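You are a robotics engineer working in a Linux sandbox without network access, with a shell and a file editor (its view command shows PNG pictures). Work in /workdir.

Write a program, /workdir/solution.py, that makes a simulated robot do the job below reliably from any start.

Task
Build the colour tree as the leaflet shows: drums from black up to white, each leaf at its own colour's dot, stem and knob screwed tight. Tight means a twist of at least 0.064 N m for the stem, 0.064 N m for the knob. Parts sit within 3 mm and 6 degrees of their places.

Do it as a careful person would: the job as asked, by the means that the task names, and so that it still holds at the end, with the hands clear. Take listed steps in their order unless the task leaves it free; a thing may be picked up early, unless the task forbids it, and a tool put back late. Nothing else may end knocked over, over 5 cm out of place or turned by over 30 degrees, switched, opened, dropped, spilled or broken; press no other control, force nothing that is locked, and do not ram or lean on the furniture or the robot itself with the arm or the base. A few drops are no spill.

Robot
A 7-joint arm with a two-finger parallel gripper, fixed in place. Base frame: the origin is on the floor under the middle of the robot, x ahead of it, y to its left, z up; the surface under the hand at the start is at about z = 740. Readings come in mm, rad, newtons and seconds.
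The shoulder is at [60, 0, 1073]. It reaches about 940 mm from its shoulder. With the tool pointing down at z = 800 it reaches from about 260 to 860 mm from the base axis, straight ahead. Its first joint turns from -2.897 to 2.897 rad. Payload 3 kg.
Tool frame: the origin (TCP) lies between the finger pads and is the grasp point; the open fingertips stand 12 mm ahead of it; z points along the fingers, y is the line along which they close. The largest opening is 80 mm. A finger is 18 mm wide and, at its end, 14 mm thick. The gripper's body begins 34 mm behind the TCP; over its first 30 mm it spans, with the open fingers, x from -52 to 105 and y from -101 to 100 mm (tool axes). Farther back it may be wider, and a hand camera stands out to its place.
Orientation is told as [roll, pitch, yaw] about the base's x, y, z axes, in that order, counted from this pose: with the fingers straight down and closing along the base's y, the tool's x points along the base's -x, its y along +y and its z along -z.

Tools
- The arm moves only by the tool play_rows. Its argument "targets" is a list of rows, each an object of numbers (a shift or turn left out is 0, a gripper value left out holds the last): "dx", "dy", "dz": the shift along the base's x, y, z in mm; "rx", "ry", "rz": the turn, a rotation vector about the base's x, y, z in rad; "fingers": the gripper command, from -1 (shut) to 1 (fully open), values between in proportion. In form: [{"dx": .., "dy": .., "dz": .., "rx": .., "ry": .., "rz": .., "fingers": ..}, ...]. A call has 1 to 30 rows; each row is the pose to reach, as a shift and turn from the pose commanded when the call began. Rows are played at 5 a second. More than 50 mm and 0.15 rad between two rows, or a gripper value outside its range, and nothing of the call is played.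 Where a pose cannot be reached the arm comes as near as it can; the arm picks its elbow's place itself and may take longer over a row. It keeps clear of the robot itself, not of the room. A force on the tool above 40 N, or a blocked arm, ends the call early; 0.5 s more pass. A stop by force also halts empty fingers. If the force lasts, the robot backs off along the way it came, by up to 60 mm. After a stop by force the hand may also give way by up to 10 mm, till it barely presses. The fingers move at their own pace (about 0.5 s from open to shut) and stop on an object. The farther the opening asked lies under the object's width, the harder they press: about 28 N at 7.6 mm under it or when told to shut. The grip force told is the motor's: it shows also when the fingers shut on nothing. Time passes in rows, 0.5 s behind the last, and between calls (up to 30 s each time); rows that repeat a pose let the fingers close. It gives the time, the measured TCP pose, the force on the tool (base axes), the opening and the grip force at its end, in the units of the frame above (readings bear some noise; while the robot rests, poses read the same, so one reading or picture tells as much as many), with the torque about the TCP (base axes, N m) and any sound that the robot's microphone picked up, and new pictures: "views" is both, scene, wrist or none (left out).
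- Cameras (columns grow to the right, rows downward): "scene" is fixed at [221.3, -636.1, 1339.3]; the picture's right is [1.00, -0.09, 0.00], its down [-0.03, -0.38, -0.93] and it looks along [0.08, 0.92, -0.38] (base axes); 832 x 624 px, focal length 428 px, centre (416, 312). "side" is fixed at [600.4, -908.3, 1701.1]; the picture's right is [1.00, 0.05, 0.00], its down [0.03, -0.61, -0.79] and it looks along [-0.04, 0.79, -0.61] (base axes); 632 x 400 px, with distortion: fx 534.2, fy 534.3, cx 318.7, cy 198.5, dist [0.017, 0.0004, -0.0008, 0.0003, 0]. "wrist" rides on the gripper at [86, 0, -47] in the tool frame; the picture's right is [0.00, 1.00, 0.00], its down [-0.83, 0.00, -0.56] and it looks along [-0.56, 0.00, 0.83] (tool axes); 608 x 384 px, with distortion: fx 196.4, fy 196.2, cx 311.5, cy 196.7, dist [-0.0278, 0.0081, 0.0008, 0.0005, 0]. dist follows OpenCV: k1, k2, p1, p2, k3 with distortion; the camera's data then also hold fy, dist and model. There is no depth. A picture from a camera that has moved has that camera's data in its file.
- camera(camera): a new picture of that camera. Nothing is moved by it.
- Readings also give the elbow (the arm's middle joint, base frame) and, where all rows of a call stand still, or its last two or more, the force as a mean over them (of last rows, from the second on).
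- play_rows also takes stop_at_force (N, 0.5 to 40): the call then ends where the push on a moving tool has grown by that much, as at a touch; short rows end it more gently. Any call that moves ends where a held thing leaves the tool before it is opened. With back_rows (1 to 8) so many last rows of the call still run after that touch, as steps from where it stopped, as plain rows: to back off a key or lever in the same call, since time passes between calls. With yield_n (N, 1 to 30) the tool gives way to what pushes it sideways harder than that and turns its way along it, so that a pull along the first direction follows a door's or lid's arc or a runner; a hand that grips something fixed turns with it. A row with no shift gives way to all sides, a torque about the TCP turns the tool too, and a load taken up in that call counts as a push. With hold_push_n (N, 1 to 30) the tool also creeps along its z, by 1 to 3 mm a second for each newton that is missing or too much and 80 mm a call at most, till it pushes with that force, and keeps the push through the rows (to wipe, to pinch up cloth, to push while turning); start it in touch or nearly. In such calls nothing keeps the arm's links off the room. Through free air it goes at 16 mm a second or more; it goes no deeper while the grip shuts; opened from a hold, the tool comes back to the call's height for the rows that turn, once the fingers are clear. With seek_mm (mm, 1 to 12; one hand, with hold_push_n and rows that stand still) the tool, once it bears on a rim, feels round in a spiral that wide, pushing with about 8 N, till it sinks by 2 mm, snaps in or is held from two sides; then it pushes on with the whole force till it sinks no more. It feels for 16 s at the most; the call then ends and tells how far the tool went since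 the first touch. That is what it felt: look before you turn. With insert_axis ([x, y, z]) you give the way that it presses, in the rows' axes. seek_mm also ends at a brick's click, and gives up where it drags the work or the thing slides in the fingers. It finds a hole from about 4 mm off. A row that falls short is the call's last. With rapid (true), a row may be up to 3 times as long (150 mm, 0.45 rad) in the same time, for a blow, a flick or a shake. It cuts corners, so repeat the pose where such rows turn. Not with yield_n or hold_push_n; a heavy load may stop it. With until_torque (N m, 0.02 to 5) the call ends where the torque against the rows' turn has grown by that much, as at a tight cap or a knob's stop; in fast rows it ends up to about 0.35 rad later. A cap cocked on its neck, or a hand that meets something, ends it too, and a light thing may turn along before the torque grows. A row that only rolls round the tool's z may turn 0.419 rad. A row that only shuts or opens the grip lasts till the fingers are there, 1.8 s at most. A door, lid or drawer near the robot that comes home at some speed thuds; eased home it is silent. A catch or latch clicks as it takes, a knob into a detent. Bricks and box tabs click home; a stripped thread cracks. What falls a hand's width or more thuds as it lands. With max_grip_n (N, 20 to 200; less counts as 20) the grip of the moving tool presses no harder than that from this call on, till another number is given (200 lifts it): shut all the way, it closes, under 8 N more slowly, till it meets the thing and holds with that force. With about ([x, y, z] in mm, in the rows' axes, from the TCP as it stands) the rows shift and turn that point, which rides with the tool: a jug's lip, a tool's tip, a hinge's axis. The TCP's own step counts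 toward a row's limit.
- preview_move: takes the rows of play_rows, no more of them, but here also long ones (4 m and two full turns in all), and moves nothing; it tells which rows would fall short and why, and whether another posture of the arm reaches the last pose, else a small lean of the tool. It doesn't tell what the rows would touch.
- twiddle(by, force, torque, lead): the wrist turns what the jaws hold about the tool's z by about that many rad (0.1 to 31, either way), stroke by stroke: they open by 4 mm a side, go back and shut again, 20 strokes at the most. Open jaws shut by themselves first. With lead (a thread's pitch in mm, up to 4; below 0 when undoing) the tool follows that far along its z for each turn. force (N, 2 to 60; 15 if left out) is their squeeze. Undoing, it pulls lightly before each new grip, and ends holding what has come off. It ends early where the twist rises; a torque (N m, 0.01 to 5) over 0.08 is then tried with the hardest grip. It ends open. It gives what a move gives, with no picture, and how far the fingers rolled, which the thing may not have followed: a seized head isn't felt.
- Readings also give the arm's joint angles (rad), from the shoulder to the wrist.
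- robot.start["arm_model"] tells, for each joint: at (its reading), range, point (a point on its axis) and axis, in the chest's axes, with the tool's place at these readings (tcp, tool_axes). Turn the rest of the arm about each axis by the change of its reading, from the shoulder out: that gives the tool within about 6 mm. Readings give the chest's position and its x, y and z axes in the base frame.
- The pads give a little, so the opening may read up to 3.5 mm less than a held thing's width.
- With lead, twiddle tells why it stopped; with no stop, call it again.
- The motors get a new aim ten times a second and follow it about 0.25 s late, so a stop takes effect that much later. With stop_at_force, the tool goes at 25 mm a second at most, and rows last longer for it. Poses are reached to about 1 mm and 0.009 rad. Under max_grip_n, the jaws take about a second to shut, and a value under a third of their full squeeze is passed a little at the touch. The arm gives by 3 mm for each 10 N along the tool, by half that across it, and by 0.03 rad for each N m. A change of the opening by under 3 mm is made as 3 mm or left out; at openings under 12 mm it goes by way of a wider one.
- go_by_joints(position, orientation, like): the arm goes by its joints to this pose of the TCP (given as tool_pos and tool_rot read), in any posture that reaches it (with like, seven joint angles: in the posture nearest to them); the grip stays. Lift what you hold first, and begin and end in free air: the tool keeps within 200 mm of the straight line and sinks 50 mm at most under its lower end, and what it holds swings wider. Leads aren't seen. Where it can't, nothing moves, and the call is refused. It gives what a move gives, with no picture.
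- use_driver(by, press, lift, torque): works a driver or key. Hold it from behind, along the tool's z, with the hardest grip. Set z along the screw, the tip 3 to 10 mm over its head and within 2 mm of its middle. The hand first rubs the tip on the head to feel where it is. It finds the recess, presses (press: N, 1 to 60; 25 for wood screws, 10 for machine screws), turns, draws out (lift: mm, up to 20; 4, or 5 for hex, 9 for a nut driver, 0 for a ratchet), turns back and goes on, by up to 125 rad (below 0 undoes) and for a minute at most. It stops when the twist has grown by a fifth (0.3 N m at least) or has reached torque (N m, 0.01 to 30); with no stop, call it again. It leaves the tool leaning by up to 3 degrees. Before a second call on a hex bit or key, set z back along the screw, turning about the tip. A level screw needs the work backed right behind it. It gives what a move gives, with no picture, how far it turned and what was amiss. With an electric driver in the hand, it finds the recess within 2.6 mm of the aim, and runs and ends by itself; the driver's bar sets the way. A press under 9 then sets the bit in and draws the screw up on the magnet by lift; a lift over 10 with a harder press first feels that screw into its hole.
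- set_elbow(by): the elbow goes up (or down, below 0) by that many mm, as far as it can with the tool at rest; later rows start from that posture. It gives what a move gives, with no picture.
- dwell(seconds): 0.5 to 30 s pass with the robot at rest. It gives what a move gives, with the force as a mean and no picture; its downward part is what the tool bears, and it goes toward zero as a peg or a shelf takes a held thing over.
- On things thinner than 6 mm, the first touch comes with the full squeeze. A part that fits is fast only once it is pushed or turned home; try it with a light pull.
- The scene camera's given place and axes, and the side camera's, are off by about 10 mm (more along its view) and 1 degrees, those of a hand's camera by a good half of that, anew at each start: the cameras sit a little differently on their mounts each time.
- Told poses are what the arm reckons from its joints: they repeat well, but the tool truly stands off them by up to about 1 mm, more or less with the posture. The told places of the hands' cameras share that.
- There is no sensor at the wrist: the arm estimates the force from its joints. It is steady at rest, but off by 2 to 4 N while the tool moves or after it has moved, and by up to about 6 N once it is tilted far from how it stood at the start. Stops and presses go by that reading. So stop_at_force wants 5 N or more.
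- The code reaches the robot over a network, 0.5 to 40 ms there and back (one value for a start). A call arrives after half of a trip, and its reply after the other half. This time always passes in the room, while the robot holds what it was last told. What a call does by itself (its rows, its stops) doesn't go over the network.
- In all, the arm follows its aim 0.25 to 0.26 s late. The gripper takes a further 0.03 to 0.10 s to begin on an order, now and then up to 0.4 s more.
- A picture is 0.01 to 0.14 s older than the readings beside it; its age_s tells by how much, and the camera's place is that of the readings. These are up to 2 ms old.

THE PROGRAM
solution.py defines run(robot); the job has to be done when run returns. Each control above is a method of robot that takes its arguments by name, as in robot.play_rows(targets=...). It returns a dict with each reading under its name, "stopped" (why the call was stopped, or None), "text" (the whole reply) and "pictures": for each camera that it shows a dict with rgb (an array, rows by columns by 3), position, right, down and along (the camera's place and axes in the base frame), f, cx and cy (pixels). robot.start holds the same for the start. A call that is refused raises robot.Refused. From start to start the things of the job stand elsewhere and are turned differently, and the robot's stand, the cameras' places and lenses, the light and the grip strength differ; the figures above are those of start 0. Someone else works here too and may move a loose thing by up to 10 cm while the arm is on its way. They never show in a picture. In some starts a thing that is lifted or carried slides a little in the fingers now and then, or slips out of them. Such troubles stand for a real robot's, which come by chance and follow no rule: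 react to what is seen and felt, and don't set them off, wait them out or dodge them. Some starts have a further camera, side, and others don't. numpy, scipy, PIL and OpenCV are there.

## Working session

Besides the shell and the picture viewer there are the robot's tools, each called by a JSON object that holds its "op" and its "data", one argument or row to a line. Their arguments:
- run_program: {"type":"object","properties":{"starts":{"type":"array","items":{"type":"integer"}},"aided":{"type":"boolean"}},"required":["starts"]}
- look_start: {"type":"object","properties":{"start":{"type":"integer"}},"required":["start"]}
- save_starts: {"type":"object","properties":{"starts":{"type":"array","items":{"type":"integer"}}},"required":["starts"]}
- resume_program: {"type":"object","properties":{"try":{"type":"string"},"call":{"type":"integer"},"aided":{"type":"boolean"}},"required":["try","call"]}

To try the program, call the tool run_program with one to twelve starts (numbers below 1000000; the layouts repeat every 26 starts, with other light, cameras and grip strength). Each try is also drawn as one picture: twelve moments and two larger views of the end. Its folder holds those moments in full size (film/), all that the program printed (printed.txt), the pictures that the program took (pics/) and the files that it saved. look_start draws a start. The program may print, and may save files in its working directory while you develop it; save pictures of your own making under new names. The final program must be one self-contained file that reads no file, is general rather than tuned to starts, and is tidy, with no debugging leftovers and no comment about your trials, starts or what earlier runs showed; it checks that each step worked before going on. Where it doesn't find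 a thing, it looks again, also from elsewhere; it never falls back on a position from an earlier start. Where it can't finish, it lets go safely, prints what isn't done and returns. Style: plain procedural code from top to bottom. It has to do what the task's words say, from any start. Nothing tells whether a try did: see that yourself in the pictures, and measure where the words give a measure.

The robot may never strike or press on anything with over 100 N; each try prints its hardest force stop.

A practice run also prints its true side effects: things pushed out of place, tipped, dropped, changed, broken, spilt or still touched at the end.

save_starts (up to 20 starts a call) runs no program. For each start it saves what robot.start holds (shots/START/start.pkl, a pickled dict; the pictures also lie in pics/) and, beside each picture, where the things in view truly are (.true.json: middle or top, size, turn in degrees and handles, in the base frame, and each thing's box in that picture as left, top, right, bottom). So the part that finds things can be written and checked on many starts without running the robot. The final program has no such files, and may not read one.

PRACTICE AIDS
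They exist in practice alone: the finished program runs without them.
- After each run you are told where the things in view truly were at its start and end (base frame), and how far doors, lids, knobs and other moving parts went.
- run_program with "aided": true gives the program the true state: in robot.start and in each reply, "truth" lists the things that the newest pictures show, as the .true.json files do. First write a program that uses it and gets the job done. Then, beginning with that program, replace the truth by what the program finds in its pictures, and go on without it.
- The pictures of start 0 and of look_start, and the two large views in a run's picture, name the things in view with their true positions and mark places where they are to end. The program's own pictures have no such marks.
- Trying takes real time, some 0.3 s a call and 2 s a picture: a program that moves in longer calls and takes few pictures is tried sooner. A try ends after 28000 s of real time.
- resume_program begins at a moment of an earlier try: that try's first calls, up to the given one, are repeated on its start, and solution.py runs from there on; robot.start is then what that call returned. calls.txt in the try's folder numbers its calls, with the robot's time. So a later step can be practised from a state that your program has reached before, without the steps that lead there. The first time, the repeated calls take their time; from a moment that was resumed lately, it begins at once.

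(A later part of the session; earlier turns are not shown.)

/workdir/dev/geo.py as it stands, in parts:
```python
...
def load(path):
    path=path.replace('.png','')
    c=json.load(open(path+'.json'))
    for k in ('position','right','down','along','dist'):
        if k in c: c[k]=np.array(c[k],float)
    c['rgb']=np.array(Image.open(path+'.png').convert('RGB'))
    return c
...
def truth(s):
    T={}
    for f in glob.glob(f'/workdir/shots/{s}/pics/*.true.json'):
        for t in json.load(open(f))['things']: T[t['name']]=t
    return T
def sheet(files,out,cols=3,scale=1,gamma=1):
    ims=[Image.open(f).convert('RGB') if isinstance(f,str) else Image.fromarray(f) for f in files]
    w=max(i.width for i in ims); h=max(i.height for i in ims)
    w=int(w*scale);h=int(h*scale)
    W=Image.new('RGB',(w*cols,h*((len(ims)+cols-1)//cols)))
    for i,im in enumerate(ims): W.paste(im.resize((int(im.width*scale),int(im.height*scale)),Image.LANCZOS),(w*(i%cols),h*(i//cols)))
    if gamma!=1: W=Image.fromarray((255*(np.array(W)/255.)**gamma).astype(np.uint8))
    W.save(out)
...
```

View /workdir/v/a.png

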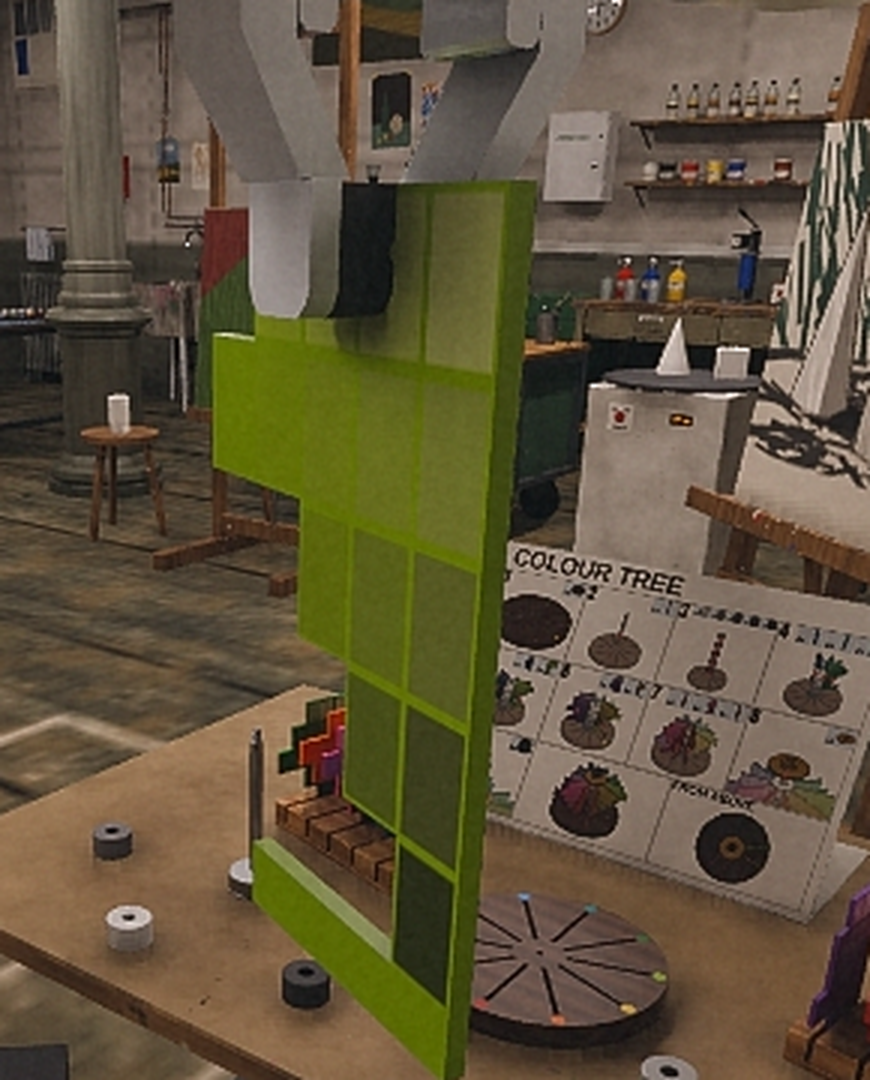

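```bash
cd /workdir; ls; ls dev src v | head -120; cat dev/geo.py; cat dev/base.py; cat dev/vis0.py
```

```text
dev
pics
runs
shots
solution.py
src
start0
v
dev:
base.py
cal0.py
cal1.py
cal_s0.npy
e1.py
e2.py
e3.py
e4.py
e5.py
geo.py
m1.py
m2.py
m3.py
vis0.py

src:

v:
a.png
b.png
c.png
import numpy as np, cv2, json, pickle, glob
from PIL import Image
def load(path):
    path=path.replace('.png','')
    c=json.load(open(path+'.json'))
    for k in ('position','right','down','along','dist'):
        if k in c: c[k]=np.array(c[k],float)
    c['rgb']=np.array(Image.open(path+'.png').convert('RGB'))
    return c
def axes(c): return np.array([c['right'],c['down'],c['along']],float)
def project(c,P):
    q=(np.asarray(P,float)-c['position'])@axes(c).T
    x=q[...,0]/q[...,2]; y=q[...,1]/q[...,2]
    k1,k2,p1,p2,k3=c.get('dist',np.zeros(5))
    r=x*x+y*y; g=1+r*(k1+r*(k2+r*k3))
    xd=x*g+2*p1*x*y+p2*(r+2*x*x); yd=y*g+p1*(r+2*y*y)+2*p2*x*y
    return np.stack([c['cx']+c['f']*xd,c['cy']+c.get('fy',c['f'])*yd],-1)
def rays(c,uv):
    uv=np.asarray(uv,float)
    xd=(uv[...,0]-c['cx'])/c['f']; yd=(uv[...,1]-c['cy'])/c.get('fy',c['f'])
    k1,k2,p1,p2,k3=c.get('dist',np.zeros(5))
    x,y=xd.copy(),yd.copy()
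    for _ in range(12):
        r=x*x+y*y; g=1+r*(k1+r*(k2+r*k3))
        x,y=(xd-2*p1*x*y-p2*(r+2*x*x))/g,(yd-p1*(r+2*y*y)-2*p2*x*y)/g
    return np.stack([x,y,np.ones_like(x)],-1)@axes(c)
def onplane(c,uv,z):
    d=rays(c,uv); t=(z-c['position'][2])/d[...,2]
    return c['position']+d*t[...,None]
def ortho(c,z,x0,x1,y0,y1,res=1.0):
    X,Y=np.meshgrid(np.arange(x0,x1,res),np.arange(y1,y0,-res))
    uv=project(c,np.stack([X,Y,np.full_like(X,z)],-1)).astype(np.float32)
    return cv2.remap(c['rgb'],uv[...,0],uv[...,1],cv2.INTER_CUBIC)
def truth(s):
    T={}
    for f in glob.glob(f'/workdir/shots/{s}/pics/*.true.json'):
        for t in json.load(open(f))['things']: T[t['name']]=t
    return T
def sheet(files,out,cols=3,scale=1,gamma=1):
    ims=[Image.open(f).convert('RGB') if isinstance(f,str) else Image.fromarray(f) for f in files]
    w=max(i.width for i in ims); h=max(i.height for i in ims)
    w=int(w*scale);h=int(h*scale)
    W=Image.new('RGB',(w*cols,h*((len(ims)+cols-1)//cols)))
    for i,im in enumerate(ims): W.paste(im.resize((int(im.width*scale),int(im.height*scale)),Image.LANCZOS),(w*(i%cols),h*(i//cols)))
    if gamma!=1: W=Image.fromarray((255*(np.array(W)/255.)**gamma).astype(np.uint8))
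    W.save(out)
from scipy.spatial.transform import Rotation as Rot
def fix(c,x):
    c=dict(c); A=axes(c); c['position']=c['position']+x[:3]@A
    A=Rot.from_rotvec(x[3:6]).as_matrix().T@A
    c['right'],c['down'],c['along']=A
    return c
def plane(c,o,u,v,ur,vr,res):
    U,V=np.meshgrid(np.arange(ur[0],ur[1],res),np.arange(vr[1],vr[0],-res))
    uv=project(c,np.array(o,float)+U[...,None]*np.array(u)+V[...,None]*np.array(v)).astype(np.float32)
    return cv2.remap(c['rgb'],uv[...,0],uv[...,1],cv2.INTER_CUBIC)
def grid(im,ur,vr,res,du=10,dv=10,g=0.6):
    im=(255*(im/255.)**g).astype(np.uint8)
    for u in np.arange(np.ceil(ur[0]/du)*du,ur[1],du):
        x=int(round((u-ur[0])/res)); im[::6,x:x+1]=(255,255,255); cv2.putText(im,str(int(u)),(x-6,10),0,0.3,(255,255,0))
    for v in np.arange(np.ceil(vr[0]/dv)*dv,vr[1],dv):
        y=int(round((vr[1]-v)/res)); im[y:y+1,::6]=(255,255,255); cv2.putText(im,str(int(v)),(0,y),0,0.3,(255,255,0))
    return im
import numpy as np, cv2, time
from scipy.spatial.transform import Rotation as Rot
R0=np.diag([-1.,1.,-1.])
def rot_of(r): return Rot.from_euler('xyz',r['tool_rot']).as_matrix()@R0
def down(yaw,pitch=0.,roll=0.): return Rot.from_euler('xyz',[roll,pitch,yaw]).as_matrix()@R0
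class A: pass
S=A()
def init(robot):
    S.robot=robot; S.r=robot.start; S.p=np.array(S.r['tool_pos']); S.R=rot_of(S.r)
def show(tag,r):
    print(tag,'|',r['text'].replace('\n','; ')[:900])
def move(p,R=None,step=45.,astep=0.14,fingers=None,hold=0,**kw):
    p=np.array(p,float); R=S.R if R is None else R
    while True:
        d=p-S.p; w=Rot.from_matrix(R@S.R.T).as_rotvec()
        n=int(max(1,np.ceil(np.linalg.norm(d)/step),np.ceil(np.linalg.norm(w)/astep)))
        m=min(n,30-hold); rows=[]
        for i in list(range(1,m+1))+[m]*hold:
            a=i/n; row=dict(zip(('dx','dy','dz','rx','ry','rz'),map(float,np.r_[d*a,w*a])))
            if fingers is not None: row['fingers']=fingers
            rows.append(row)
        k=dict(kw)
        if m<n: k.pop('views',None)
        S.r=S.robot.play_rows(targets=rows,**k)
        S.p=S.p+d*m/n; S.R=Rot.from_rotvec(w*m/n).as_matrix()@S.R
        if S.r['stopped']:
            S.p=np.array(S.r['tool_pos']); S.R=rot_of(S.r); break
        if m==n: break
    print('move',np.round(p,1),'err',np.round(np.array(S.r['tool_pos'])-p,1),np.round(Rot.from_matrix(rot_of(S.r)@R.T).as_rotvec(),3),'F',S.r['ft_force'],S.r['wrist_torque'],'op',S.r['opening'],S.r['grip_force'],'q',S.r['joint angles'],S.r['stopped'],'t',S.r['time_s'])
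    return S.r
CAM=np.array([86.,0,-47.]); ALONG=np.array([-0.5615,0,0.8275])
def look(target,dist,yaw,pitch=0.,**kw):
    R=down(yaw,pitch); p=np.array(target,float)-R@(ALONG*dist+CAM)
    return move(p,R,views='wrist',hold=2,**kw)
def grip(w,**kw):
    S.r=S.robot.play_rows(targets=[{'fingers':float(np.clip(w/40.-1,-1,1))}]*2,**kw); print('grip',w,S.r['opening'],S.r['grip_force'],S.r['ft_force'],S.r['tool_pos'],S.r['time_s']); return S.r
def sync(r):
    S.r=r; S.p=np.array(r['tool_pos']); S.R=rot_of(r)
def short(tag,r):
    t=[l for l in r['text'].split('\n') if not l.startswith(('chest','elbow','joint','pictures'))]
    print(tag,'|','; '.join(t))
np.set_printoptions(suppress=True)
def axes(c): return np.array([c['right'],c['down'],c['along']],float)
def project(c,P):
    q=(np.asarray(P,float)-c['position'])@axes(c).T
    x=q[...,0]/q[...,2]; y=q[...,1]/q[...,2]
    k1,k2,p1,p2,k3=c.get('dist',np.zeros(5))
    r=x*x+y*y; g=1+r*(k1+r*(k2+r*k3))
    xd=x*g+2*p1*x*y+p2*(r+2*x*x); yd=y*g+p1*(r+2*y*y)+2*p2*x*y
    return np.stack([c['cx']+c['f']*xd,c['cy']+c.get('fy',c['f'])*yd],-1)
def rays(c,uv):
    uv=np.asarray(uv,float)
    xd=(uv[...,0]-c['cx'])/c['f']; yd=(uv[...,1]-c['cy'])/c.get('fy',c['f'])
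    k1,k2,p1,p2,k3=c.get('dist',np.zeros(5))
    x,y=xd.copy(),yd.copy()
    for _ in range(12):
        r=x*x+y*y; g=1+r*(k1+r*(k2+r*k3))
        x,y=(xd-2*p1*x*y-p2*(r+2*x*x))/g,(yd-p1*(r+2*y*y)-2*p2*x*y)/g
    return np.stack([x,y,np.ones_like(x)],-1)@axes(c)
def onplane(c,uv,z):
    d=rays(c,uv); t=(z-c['position'][2])/d[...,2]
    return c['position']+d*t[...,None]
def ortho(c,z,x0,x1,y0,y1,res=1.0):
    X,Y=np.meshgrid(np.arange(x0,x1,res),np.arange(y1,y0,-res))
    uv=project(c,np.stack([X,Y,np.full_like(X,z)],-1)).astype(np.float32)
    return cv2.remap(c['rgb'],uv[...,0],uv[...,1],cv2.INTER_CUBIC)
def fix(c,x):
    c=dict(c); A=axes(c); c['position']=c['position']+x[:3]@A
    A=Rot.from_rotvec(x[3:6]).as_matrix().T@A
    c['right'],c['down'],c['along']=A
    return c
def plane(c,o,u,v,ur,vr,res):
    U,V=np.meshgrid(np.arange(ur[0],ur[1],res),np.arange(vr[1],vr[0],-res))
    uv=project(c,np.array(o,float)+U[...,None]*np.array(u)+V[...,None]*np.array(v)).astype(np.float32)
    return cv2.remap(c['rgb'],uv[...,0],uv[...,1],cv2.INTER_CUBIC)

CAL=np.array([-3.4734242256837575, 4.2625061604666294, -2.914931999533911, -0.004770831841918189, 0.01121235894085278, -0.009192693053097327])

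def spot(c,p,r):
    res=0.4; p=np.array(p,float)
    for it in range(4):
        im=ortho(c,p[2],p[0]-10,p[0]+10.01,p[1]-10.01,p[1]+10,res).astype(float)
        X,Y=np.meshgrid(np.arange(-10,10.01,res),np.arange(10,-10.01,-res)); d=np.hypot(X,Y)
        inner=np.median(im[d<r*0.6],0); outer=np.median(im[(d>r+1.2)&(d<r+2.5)],0)
        dist=np.linalg.norm(im-inner,axis=2)/(1e-3+np.linalg.norm(inner-outer)); w=1-dist
        w=np.clip((w-0.35)/0.3,0,1)*(d<r+1.5+2*(it==0))+1e-9
        p[:2]+=[(w*X).sum()/w.sum(),(w*Y).sum()/w.sum()]
    return p[:2],np.sqrt(w.sum()*res*res/np.pi),np.linalg.norm(inner-outer)
def base_fit(c,B,a):
    from scipy.optimize import least_squares
    c=fix(c,CAL); o=[]
    for k in range(10):
        b=a+np.radians(36*k); p,r,con=spot(c,[B[0]+97.9*np.cos(b),B[1]+97.9*np.sin(b),763.5],5.3)
        if 4.6<r<5.7 and con>30: o.append((k,*p))
    o=np.array(o)
    if len(o)<3: print('base unseen'); return B,a
    s=least_squares(lambda x:np.r_[x[0]+97.9*np.cos(x[2]+np.radians(36*o[:,0]))-o[:,1],x[1]+97.9*np.sin(x[2]+np.radians(36*o[:,0]))-o[:,2]],[*B,a],loss='cauchy',f_scale=0.3)
    print('base',np.round(s.x,4),len(o),np.round(np.median(abs(s.fun)),2))
    return s.x[:2],s.x[2]
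```

```bash
cd /workdir; cat dev/cal1.py; cat dev/e5.py; ls runs; ls shots/0 shots/0/pics; cat shots/0/pics/*wrist*.true.json | head -60
```

```text
import sys; sys.path.insert(0,'dev')
from geo import *
from scipy.optimize import least_squares
from scipy.spatial.transform import Rotation as Rot
ids=(10,11,12,14,16,17)
C=[load(f'runs/005_start0/pics/{n:03d}_wrist') for n in ids]+[load(f'runs/004_start0/pics/{n:03d}_wrist') for n in (7,8,10)]
def fix(c,x):
    c=dict(c); A=axes(c); c['position']=c['position']+x[:3]@A
    A=Rot.from_rotvec(x[3:6]).as_matrix().T@A
    c['right'],c['down'],c['along']=A
    if len(x)>6:
        c['f']=c['f']*(1+x[6]); c['fy']=c['fy']*(1+x[6]); c['cx']+=x[7]; c['cy']+=x[8]
    return c
def spot(c,p,r,dark=False):
    res=0.25; p=np.array(p,float)
    for it in range(4):
        im=ortho(c,p[2],p[0]-10,p[0]+10.01,p[1]-10.01,p[1]+10,res).astype(float)
        X,Y=np.meshgrid(np.arange(-10,10.01,res),np.arange(10,-10.01,-res)); d=np.hypot(X,Y)
        inner=np.median(im[d<r*0.6],0); outer=np.median(im[(d>r+1.2)&(d<r+2.5)],0)
        if dark: w=(im-outer)@(inner-outer)/((inner-outer)@(inner-outer))
        else:
            dist=np.linalg.norm(im-inner,axis=2)/np.linalg.norm(inner-outer); w=1-dist
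        w=np.clip((w-0.35)/0.3,0,1)*(d<r+1.5+2*(it==0))
        p[:2]+=[(w*X).sum()/w.sum(),(w*Y).sum()/w.sum()]
    return project(c,p),np.sqrt(w.sum()*res*res/np.pi),inner
obs=[]
for i,c in enumerate(C):
    cen=np.array([557,273.,760]) if i in (3,4) else np.array([554.5,276.,760])
    if i==0 or i==6: cen[1]=271.5
    if i in(3,): cen[:2]=[559,270]
    if i in(4,): cen[:2]=[561.5,272]
    if i in(5,7,8): cen[:2]=[554,272]
    if i in(1,2): cen[:2]=[555,277]
    uv,r,_=spot(c,cen,3,True); obs.append((i,-1,uv)); cen=onplane(c,uv,760)
    rr=[r]
    for k in range(10):
        if i in(5,7,8) and k==0: continue
        a=np.radians(8.5+36*k); uv,r,col=spot(c,cen+[97*np.cos(a),97*np.sin(a),0],5.5); obs.append((i,k,uv)); rr.append(r)
        if i==1: print(k,col)
    print(np.round(rr,1))
def res(x):
    out=[]
    cs=[fix(c,x[6:]) for c in C]
    for i,k,uv in obs:
        a=x[3]+np.radians(36*k); p=x[:3]+(0 if k<0 else np.array([x[4]*np.cos(a),x[4]*np.sin(a),x[5]]))
        out.append(project(cs[i],p)-uv)
    return np.ravel(out)
for n in (6,9):
    s=least_squares(res,np.r_[556,274,760,0.15,97,0,np.zeros(n)],loss='soft_l1',f_scale=0.3)
    print(np.round(s.x,4),np.sqrt(np.mean(s.fun**2)))
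    e=s.fun.reshape(-1,2)
    for i in range(len(C)): 
        m=np.array([o[0]==i for o in obs]); print(i,np.round(e[m].mean(0),2),np.round(e[m].std(0),2))
    print(np.round(np.sqrt(np.diag(np.linalg.inv(s.jac.T@s.jac)))*0.2,4))
    if n==6: np.save('dev/cal_s0.npy',s.x[6:])
def run(robot):
    init(robot)
    for z in (750,874,1020):
        for x in (830,840,850,855,860,865,870):
            d=np.array([x,0,z])-S.p; w=Rot.from_matrix(down(0.5)@S.R.T).as_rotvec()
            r=robot.preview_move(targets=[dict(zip(('dx','dy','dz','rx','ry','rz'),map(float,np.r_[d,w])))])
            print(z,x,r['text'][:200].replace('\n','; '))
    print({k:v for k,v in r.items() if k!='text'})
    T={t['name']:t for t in robot.start['truth']}
    # show leaves to the scene camera
    for n in ['lime','orange','light blue']:
        t=T[n+' colour leaf']; y=np.radians(t['yaw']); u=np.array([np.cos(y),np.sin(y)])
        p=np.array(t['centre'][:2])+u*(34-t['size'][0]/2); R=down(y+np.pi)
        move([*S.p[:2],1000]); move([*p,1000],R,fingers=-0.55); move([*p,874],R,hold=2); grip(0)
        move([*p,910],R,step=10); move([*p,1050],R)
        move([450,-100,1150],down(0)); move([260,-430,1340],down(-0.09),views='both',hold=2)
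        if n=='lime': move([260,-430,1340],down(-1.2),views='both',hold=2)
        move([450,-100,1150],down(0)); move([*p,1050],R); move([*p,900],R,hold=1)
        short('back',move([*p,872],R,step=2,stop_at_force=5)); grip(14); move([*p,1000],R)
    # drag the right rack by its red leaf
    t=T['red colour leaf']; y=np.radians(t['yaw']); u=np.array([np.cos(y),np.sin(y)]); ax=np.array([u[1],-u[0]])
    p=np.array(t['centre'][:2])+u*(34-t['size'][0]/2); R=down(y+np.pi)
    move([*p,1000],R,fingers=-0.55); move([*p,866],R,hold=2); grip(0)
    for d in (10,30,60):
        r=move([*(p+ax*d),866],R,step=4,hold=3,views='wrist'); print(r['mean force'],[(t['name'],t['centre'],t['yaw'],t['tilt']) for t in r['truth'] if t['centre'][0]>650 and 'leaf' in t['name']])
    r=move(S.p,down(y+np.pi-0.3),astep=0.03,hold=3,views='both'); print(r['mean force'],[(t['name'],t['centre'],t['yaw'],t['tilt']) for t in r['truth'] if t['centre'][0]>650 and 'leaf' in t['name']])
    grip(14); r=move(S.p+[0,0,100],views='both',hold=2); print(r['mean force'],[(t['name'],t['centre'],t['yaw'],t['tilt']) for t in r['truth'] if t['centre'][0]>650 and 'leaf' in t['name']])
003_start25
004_start0
005_start0
006_start0
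007_start0
008_start0
shots/0:
pics
start.pkl

shots/0/pics:
000_scene.json
000_scene.png
000_scene.true.json
000_side.json
000_side.png
000_side.true.json
000_wrist.json
000_wrist.png
000_wrist.true.json
{"time_s": 0.0, "things": [{"name": "red colour leaf", "centre": [773.0, 121.0, 813.0], "size": [85.0, 4.0, 133.0], "yaw": -143.0, "tilt": 0, "foot_top_z": [746.0, 879.0], "box": [250, 256, 274, 305]}, {"name": "orange colour leaf", "centre": [426.0, 558.0, 813.0], "size": [85.0, 4.0, 133.0], "yaw": -152.0, "tilt": 0, "foot_top_z": [746.0, 879.0], "box": [513, 111, 567, 178]}, {"name": "yellow colour leaf", "centre": [819.0, 60.0, 813.0], "size": [85.0, 4.0, 133.0], "yaw": -143.0, "tilt": 0, "foot_top_z": [746.0, 879.0], "box": [228, 278, 252, 314]}, {"name": "lime colour leaf", "centre": [480.0, 458.0, 813.0], "size": [85.0, 4.0, 133.0], "yaw": -152.0, "tilt": 0, "foot_top_z": [746.0, 879.0], "box": [424, 142, 470, 208]}, {"name": "green colour leaf", "centre": [408.0, 592.0, 813.0], "size": [85.0, 4.0, 133.0], "yaw": -152.0, "tilt": 0, "foot_top_z": [746.0, 879.0], "box": [526, 94, 608, 167]}, {"name": "teal colour leaf", "centre": [803.0, 95.0, 813.0], "size": [68.0, 4.0, 133.0], "yaw": -143.0, "tilt": 0, "foot_top_z": [746.0, 879.0], "box": [241, 269, 262, 310]}, {"name": "light blue colour leaf", "centre": [462.0, 491.0, 813.0], "size": [85.0, 4.0, 133.0], "yaw": -152.0, "tilt": 0, "foot_top_z": [746.0, 879.0], "box": [446, 133, 499, 199]}, {"name": "dark blue colour leaf", "centre": [842.0, 30.0, 813.0], "size": [85.0, 4.0, 133.0], "yaw": -143.0, "tilt": 0, "foot_top_z": [746.0, 879.0], "box": [222, 272, 245, 318]}, {"name": "purple colour leaf", "centre": [750.0, 151.0, 813.0], "size": [85.0, 4.0, 133.0], "yaw": -143.0, "tilt": 0, "foot_top_z": [746.0, 879.0], "box":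 [263, 247, 289, 300]}, {"name": "pink colour leaf", "centre": [444.0, 525.0, 813.0], "size": [85.0, 4.0, 133.0], "yaw": -152.0, "tilt": 0, "foot_top_z": [746.0, 879.0], "box": [476, 124, 533, 189]}, {"name": "black drum", "centre": [708.0, 22.0, 752.0], "size": [40.0, 38.0, 24.0], "yaw": 30.0, "tilt": 0, "foot_top_z": [740.0, 764.0], "box": [218, 227, 237, 244]}, {"name": "dark grey drum", "centre": [358.0, 266.0, 752.0], "size": [40.0, 38.0, 24.0], "yaw": 98.0, "tilt": 0, "foot_top_z": [740.0, 764.0], "box": [317, 64, 344, 93]}, {"name": "mid grey drum", "centre": [198.0, 544.0, 752.0], "size": [40.0, 38.0, 24.0], "yaw": 73.0, "tilt": 0, "foot_top_z": [740.0, 764.0]}, {"name": "pale grey drum", "centre": [604.0, 108.0, 752.0], "size": [40.0, 38.0, 24.0], "yaw": -38.0, "tilt": 0, "foot_top_z": [740.0, 764.0], "box": [244, 193, 264, 213]}, {"name": "white drum", "centre": [214.0, 369.0, 752.0], "size": [40.0, 38.0, 24.0], "yaw": -86.0, "tilt": 0, "foot_top_z": [740.0, 764.0]}, {"name": "crown disc", "centre": [930.0, -105.0, 747.0], "size": [72.0, 68.0, 14.0], "yaw": 153.0, "tilt": 0, "foot_top_z": [740.0, 754.0]}]}
```

View /workdir/start0/pics/000_scene.png

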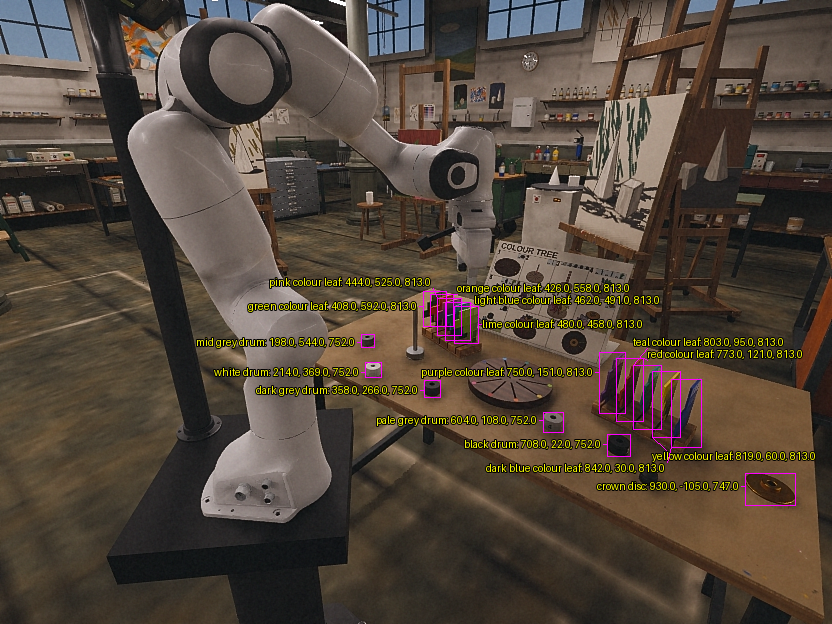

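View /workdir/start0/pics/000_wrist.png

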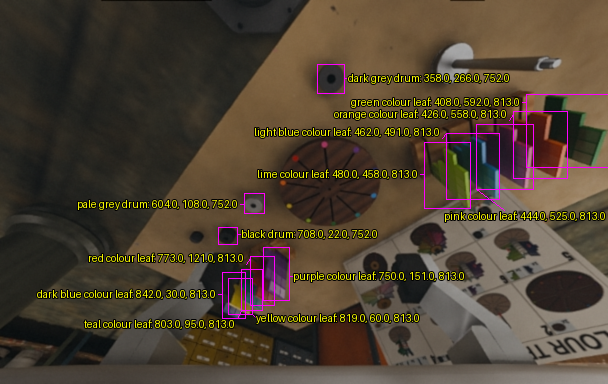

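```bash
cd /workdir; python3 -c "
import sys; sys.path.insert(0,'dev')
from geo import *
sheet([f'shots/{s}/pics/000_wrist.png' for s in range(0,26)],'v/a.png',cols=4,scale=0.75)
for s in range(26):
    d=pickle.load(open(f'shots/{s}/start.pkl','rb'))
    T=truth(s)
    print(s,d['tool_pos'],d['tool_rot'],list(d['pictures']),{k.split()[0]+k.split()[1][0]:tuple(int(x) for x in T[k]['centre'][:2]) for k in T if k in('lime colour leaf','green colour leaf','purple colour leaf','dark blue colour leaf','crown disc')})
"
```

```text
0 [422.9, 237.8, 1061.3] [0.0, 0.0, 0.0] ['scene', 'wrist', 'side'] {'limec': (480, 458), 'greenc': (408, 592), 'darkb': (842, 30), 'purplec': (750, 151), 'crownd': (930, -105)}
1 [104.9, 383.8, 1056.1] [0.0, 0.0, 0.0] ['scene', 'wrist', 'side'] {'limec': (541, 512), 'greenc': (437, 623), 'darkb': (849, 70), 'purplec': (718, 147), 'crownd': (500, 154)}
2 [143.2, 509.7, 1027.3] [0.0, 0.0, 0.0] ['scene', 'wrist', 'side'] {'limec': (346, 383), 'greenc': (234, 487), 'darkb': (773, 123), 'purplec': (697, 254), 'crownd': (798, -126)}
3 [326.4, 359.1, 1089.1] [0.0, 0.004, -0.002] ['scene', 'wrist', 'side'] {'limec': (390, 434), 'greenc': (303, 559), 'darkb': (761, 106), 'purplec': (731, 255), 'crownd': (782, -124)}
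4 [201.5, 505.8, 1006.6] [0.0, 0.0, 0.0] ['scene', 'wrist', 'side'] {'limec': (427, 384), 'greenc': (331, 502), 'darkb': (804, 89), 'purplec': (669, 159), 'crownd': (681, -156)}
5 [342.0, 430.4, 1042.7] [0.0, 0.0, 0.0] ['scene', 'wrist', 'side'] {'limec': (447, 484), 'greenc': (394, 626), 'darkb': (765, 122), 'purplec': (719, 267), 'crownd': (705, -39)}
6 [346.2, 366.8, 1082.2] [-0.002, 0.0, 0.0] ['scene', 'wrist', 'side'] {'limec': (477, 495), 'greenc': (382, 613), 'darkb': (846, 175), 'purplec': (718, 258), 'crownd': (727, 95)}
7 [445.4, 166.4, 1069.1] [0.0, 0.0, 0.0] ['scene', 'wrist', 'side'] {'limec': (498, 585), 'greenc': (418, 714), 'darkb': (862, 140), 'purplec': (761, 254), 'crownd': (760, 70)}
8 [483.6, 263.7, 1022.1] [0.0, -0.002, 0.0] ['scene', 'wrist', 'side'] {'limec': (567, 477), 'greenc': (454, 579), 'darkb': (887, 72), 'purplec': (811, 203), 'crownd': (801, -60)}
9 [209.8, 347.1, 1037.6] [0.0, 0.0, 0.0] ['scene', 'wrist', 'side'] {'limec': (583, 573), 'greenc': (437, 616), 'darkb': (900, 177), 'purplec': (762, 240), 'crownd': (726, 13)}
10 [539.5, 71.4, 1003.3] [0.0, 0.0, -0.003] ['scene', 'wrist', 'side'] {'limec': (386, 435), 'greenc': (307, 565), 'darkb': (724, 42), 'purplec': (652, 176), 'crownd': (859, 30)}
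11 [487.7, 251.7, 990.2] [0.0, 0.0, -0.002] ['scene', 'wrist', 'side'] {'limec': (456, 498), 'greenc': (358, 613), 'darkb': (811, 72), 'purplec': (728, 200), 'crownd': (569, 88)}
12 [391.2, 400.0, 991.2] [0.0, 0.0, -0.002] ['scene', 'wrist', 'side'] {'limec': (406, 480), 'greenc': (283, 568), 'darkb': (768, 207), 'purplec': (622, 248), 'crownd': (660, 48)}
13 [439.0, 207.0, 1049.5] [0.0, 0.0, 0.001] ['scene', 'wrist', 'side'] {'limec': (328, 646), 'greenc': (204, 735), 'darkb': (708, 277), 'purplec': (581, 361), 'crownd': (536, 110)}
14 [432.2, -52.8, 1023.6] [0.0, 0.0, 0.0] ['scene', 'wrist', 'side'] {'limec': (424, 396), 'greenc': (280, 444), 'darkb': (792, -9), 'purplec': (756, 139), 'crownd': (675, -135)}
15 [392.5, 283.0, 1038.5] [0.0, 0.0, 0.0] ['scene', 'wrist', 'side'] {'limec': (477, 430), 'greenc': (383, 549), 'darkb': (846, 67), 'purplec': (770, 198), 'crownd': (716, -168)}
16 [490.3, 246.8, 1035.3] [-0.002, 0.002, 0.0] ['scene', 'wrist', 'side'] {'limec': (401, 541), 'greenc': (303, 657), 'darkb': (711, 120), 'purplec': (595, 219), 'crownd': (382, 188)}
17 [464.9, -36.7, 1016.1] [0.0, 0.002, 0.0] ['scene', 'wrist', 'side'] {'limec': (485, 291), 'greenc': (385, 405), 'darkb': (919, 22), 'purplec': (772, 62), 'crownd': (690, -35)}
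18 [435.6, 81.4, 1052.4] [0.0, 0.0, 0.0] ['scene', 'wrist', 'side'] {'limec': (526, 420), 'greenc': (426, 534), 'darkb': (807, -10), 'purplec': (710, 108), 'crownd': (719, -106)}
19 [96.9, 489.2, 1048.0] [0.002, 0.0, -0.002] ['scene', 'wrist', 'side'] {'limec': (565, 508), 'greenc': (434, 585), 'darkb': (923, 166), 'purplec': (772, 181), 'crownd': (873, -16)}
20 [382.4, 298.7, 1027.4] [0.0, 0.0, 0.0] ['scene', 'wrist', 'side'] {'limec': (511, 359), 'greenc': (477, 507), 'darkb': (925, 76), 'purplec': (802, 165), 'crownd': (829, -80)}
21 [469.0, 124.2, 1037.4] [0.0, 0.0, 0.0] ['scene', 'wrist', 'side'] {'limec': (497, 587), 'greenc': (348, 614), 'darkb': (815, 208), 'purplec': (666, 240), 'crownd': (926, 100)}
22 [398.7, 125.3, 1044.7] [0.0, 0.0, 0.0] ['scene', 'wrist', 'side'] {'limec': (400, 473), 'greenc': (306, 591), 'darkb': (784, 198), 'purplec': (638, 241), 'crownd': (743, -65)}
23 [126.9, 460.6, 1075.4] [0.0, 0.0, 0.0] ['scene', 'wrist', 'side'] {'limec': (521, 527), 'greenc': (389, 602), 'darkb': (903, 177), 'purplec': (765, 241), 'crownd': (755, -47)}
24 [489.7, -122.0, 1027.1] [0.0, 0.0, 0.0] ['scene', 'wrist', 'side'] {'limec': (586, 411), 'greenc': (478, 519), 'darkb': (932, 66), 'purplec': (797, 136), 'crownd': (875, -130)}
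25 [402.1, -51.7, 1045.7] [0.0, 0.0, 0.002] ['scene', 'wrist', 'side'] {'limec': (552, 42), 'greenc': (628, 173), 'darkb': (684, -447), 'purplec': (659, -297), 'crownd': (416, -374)}
```

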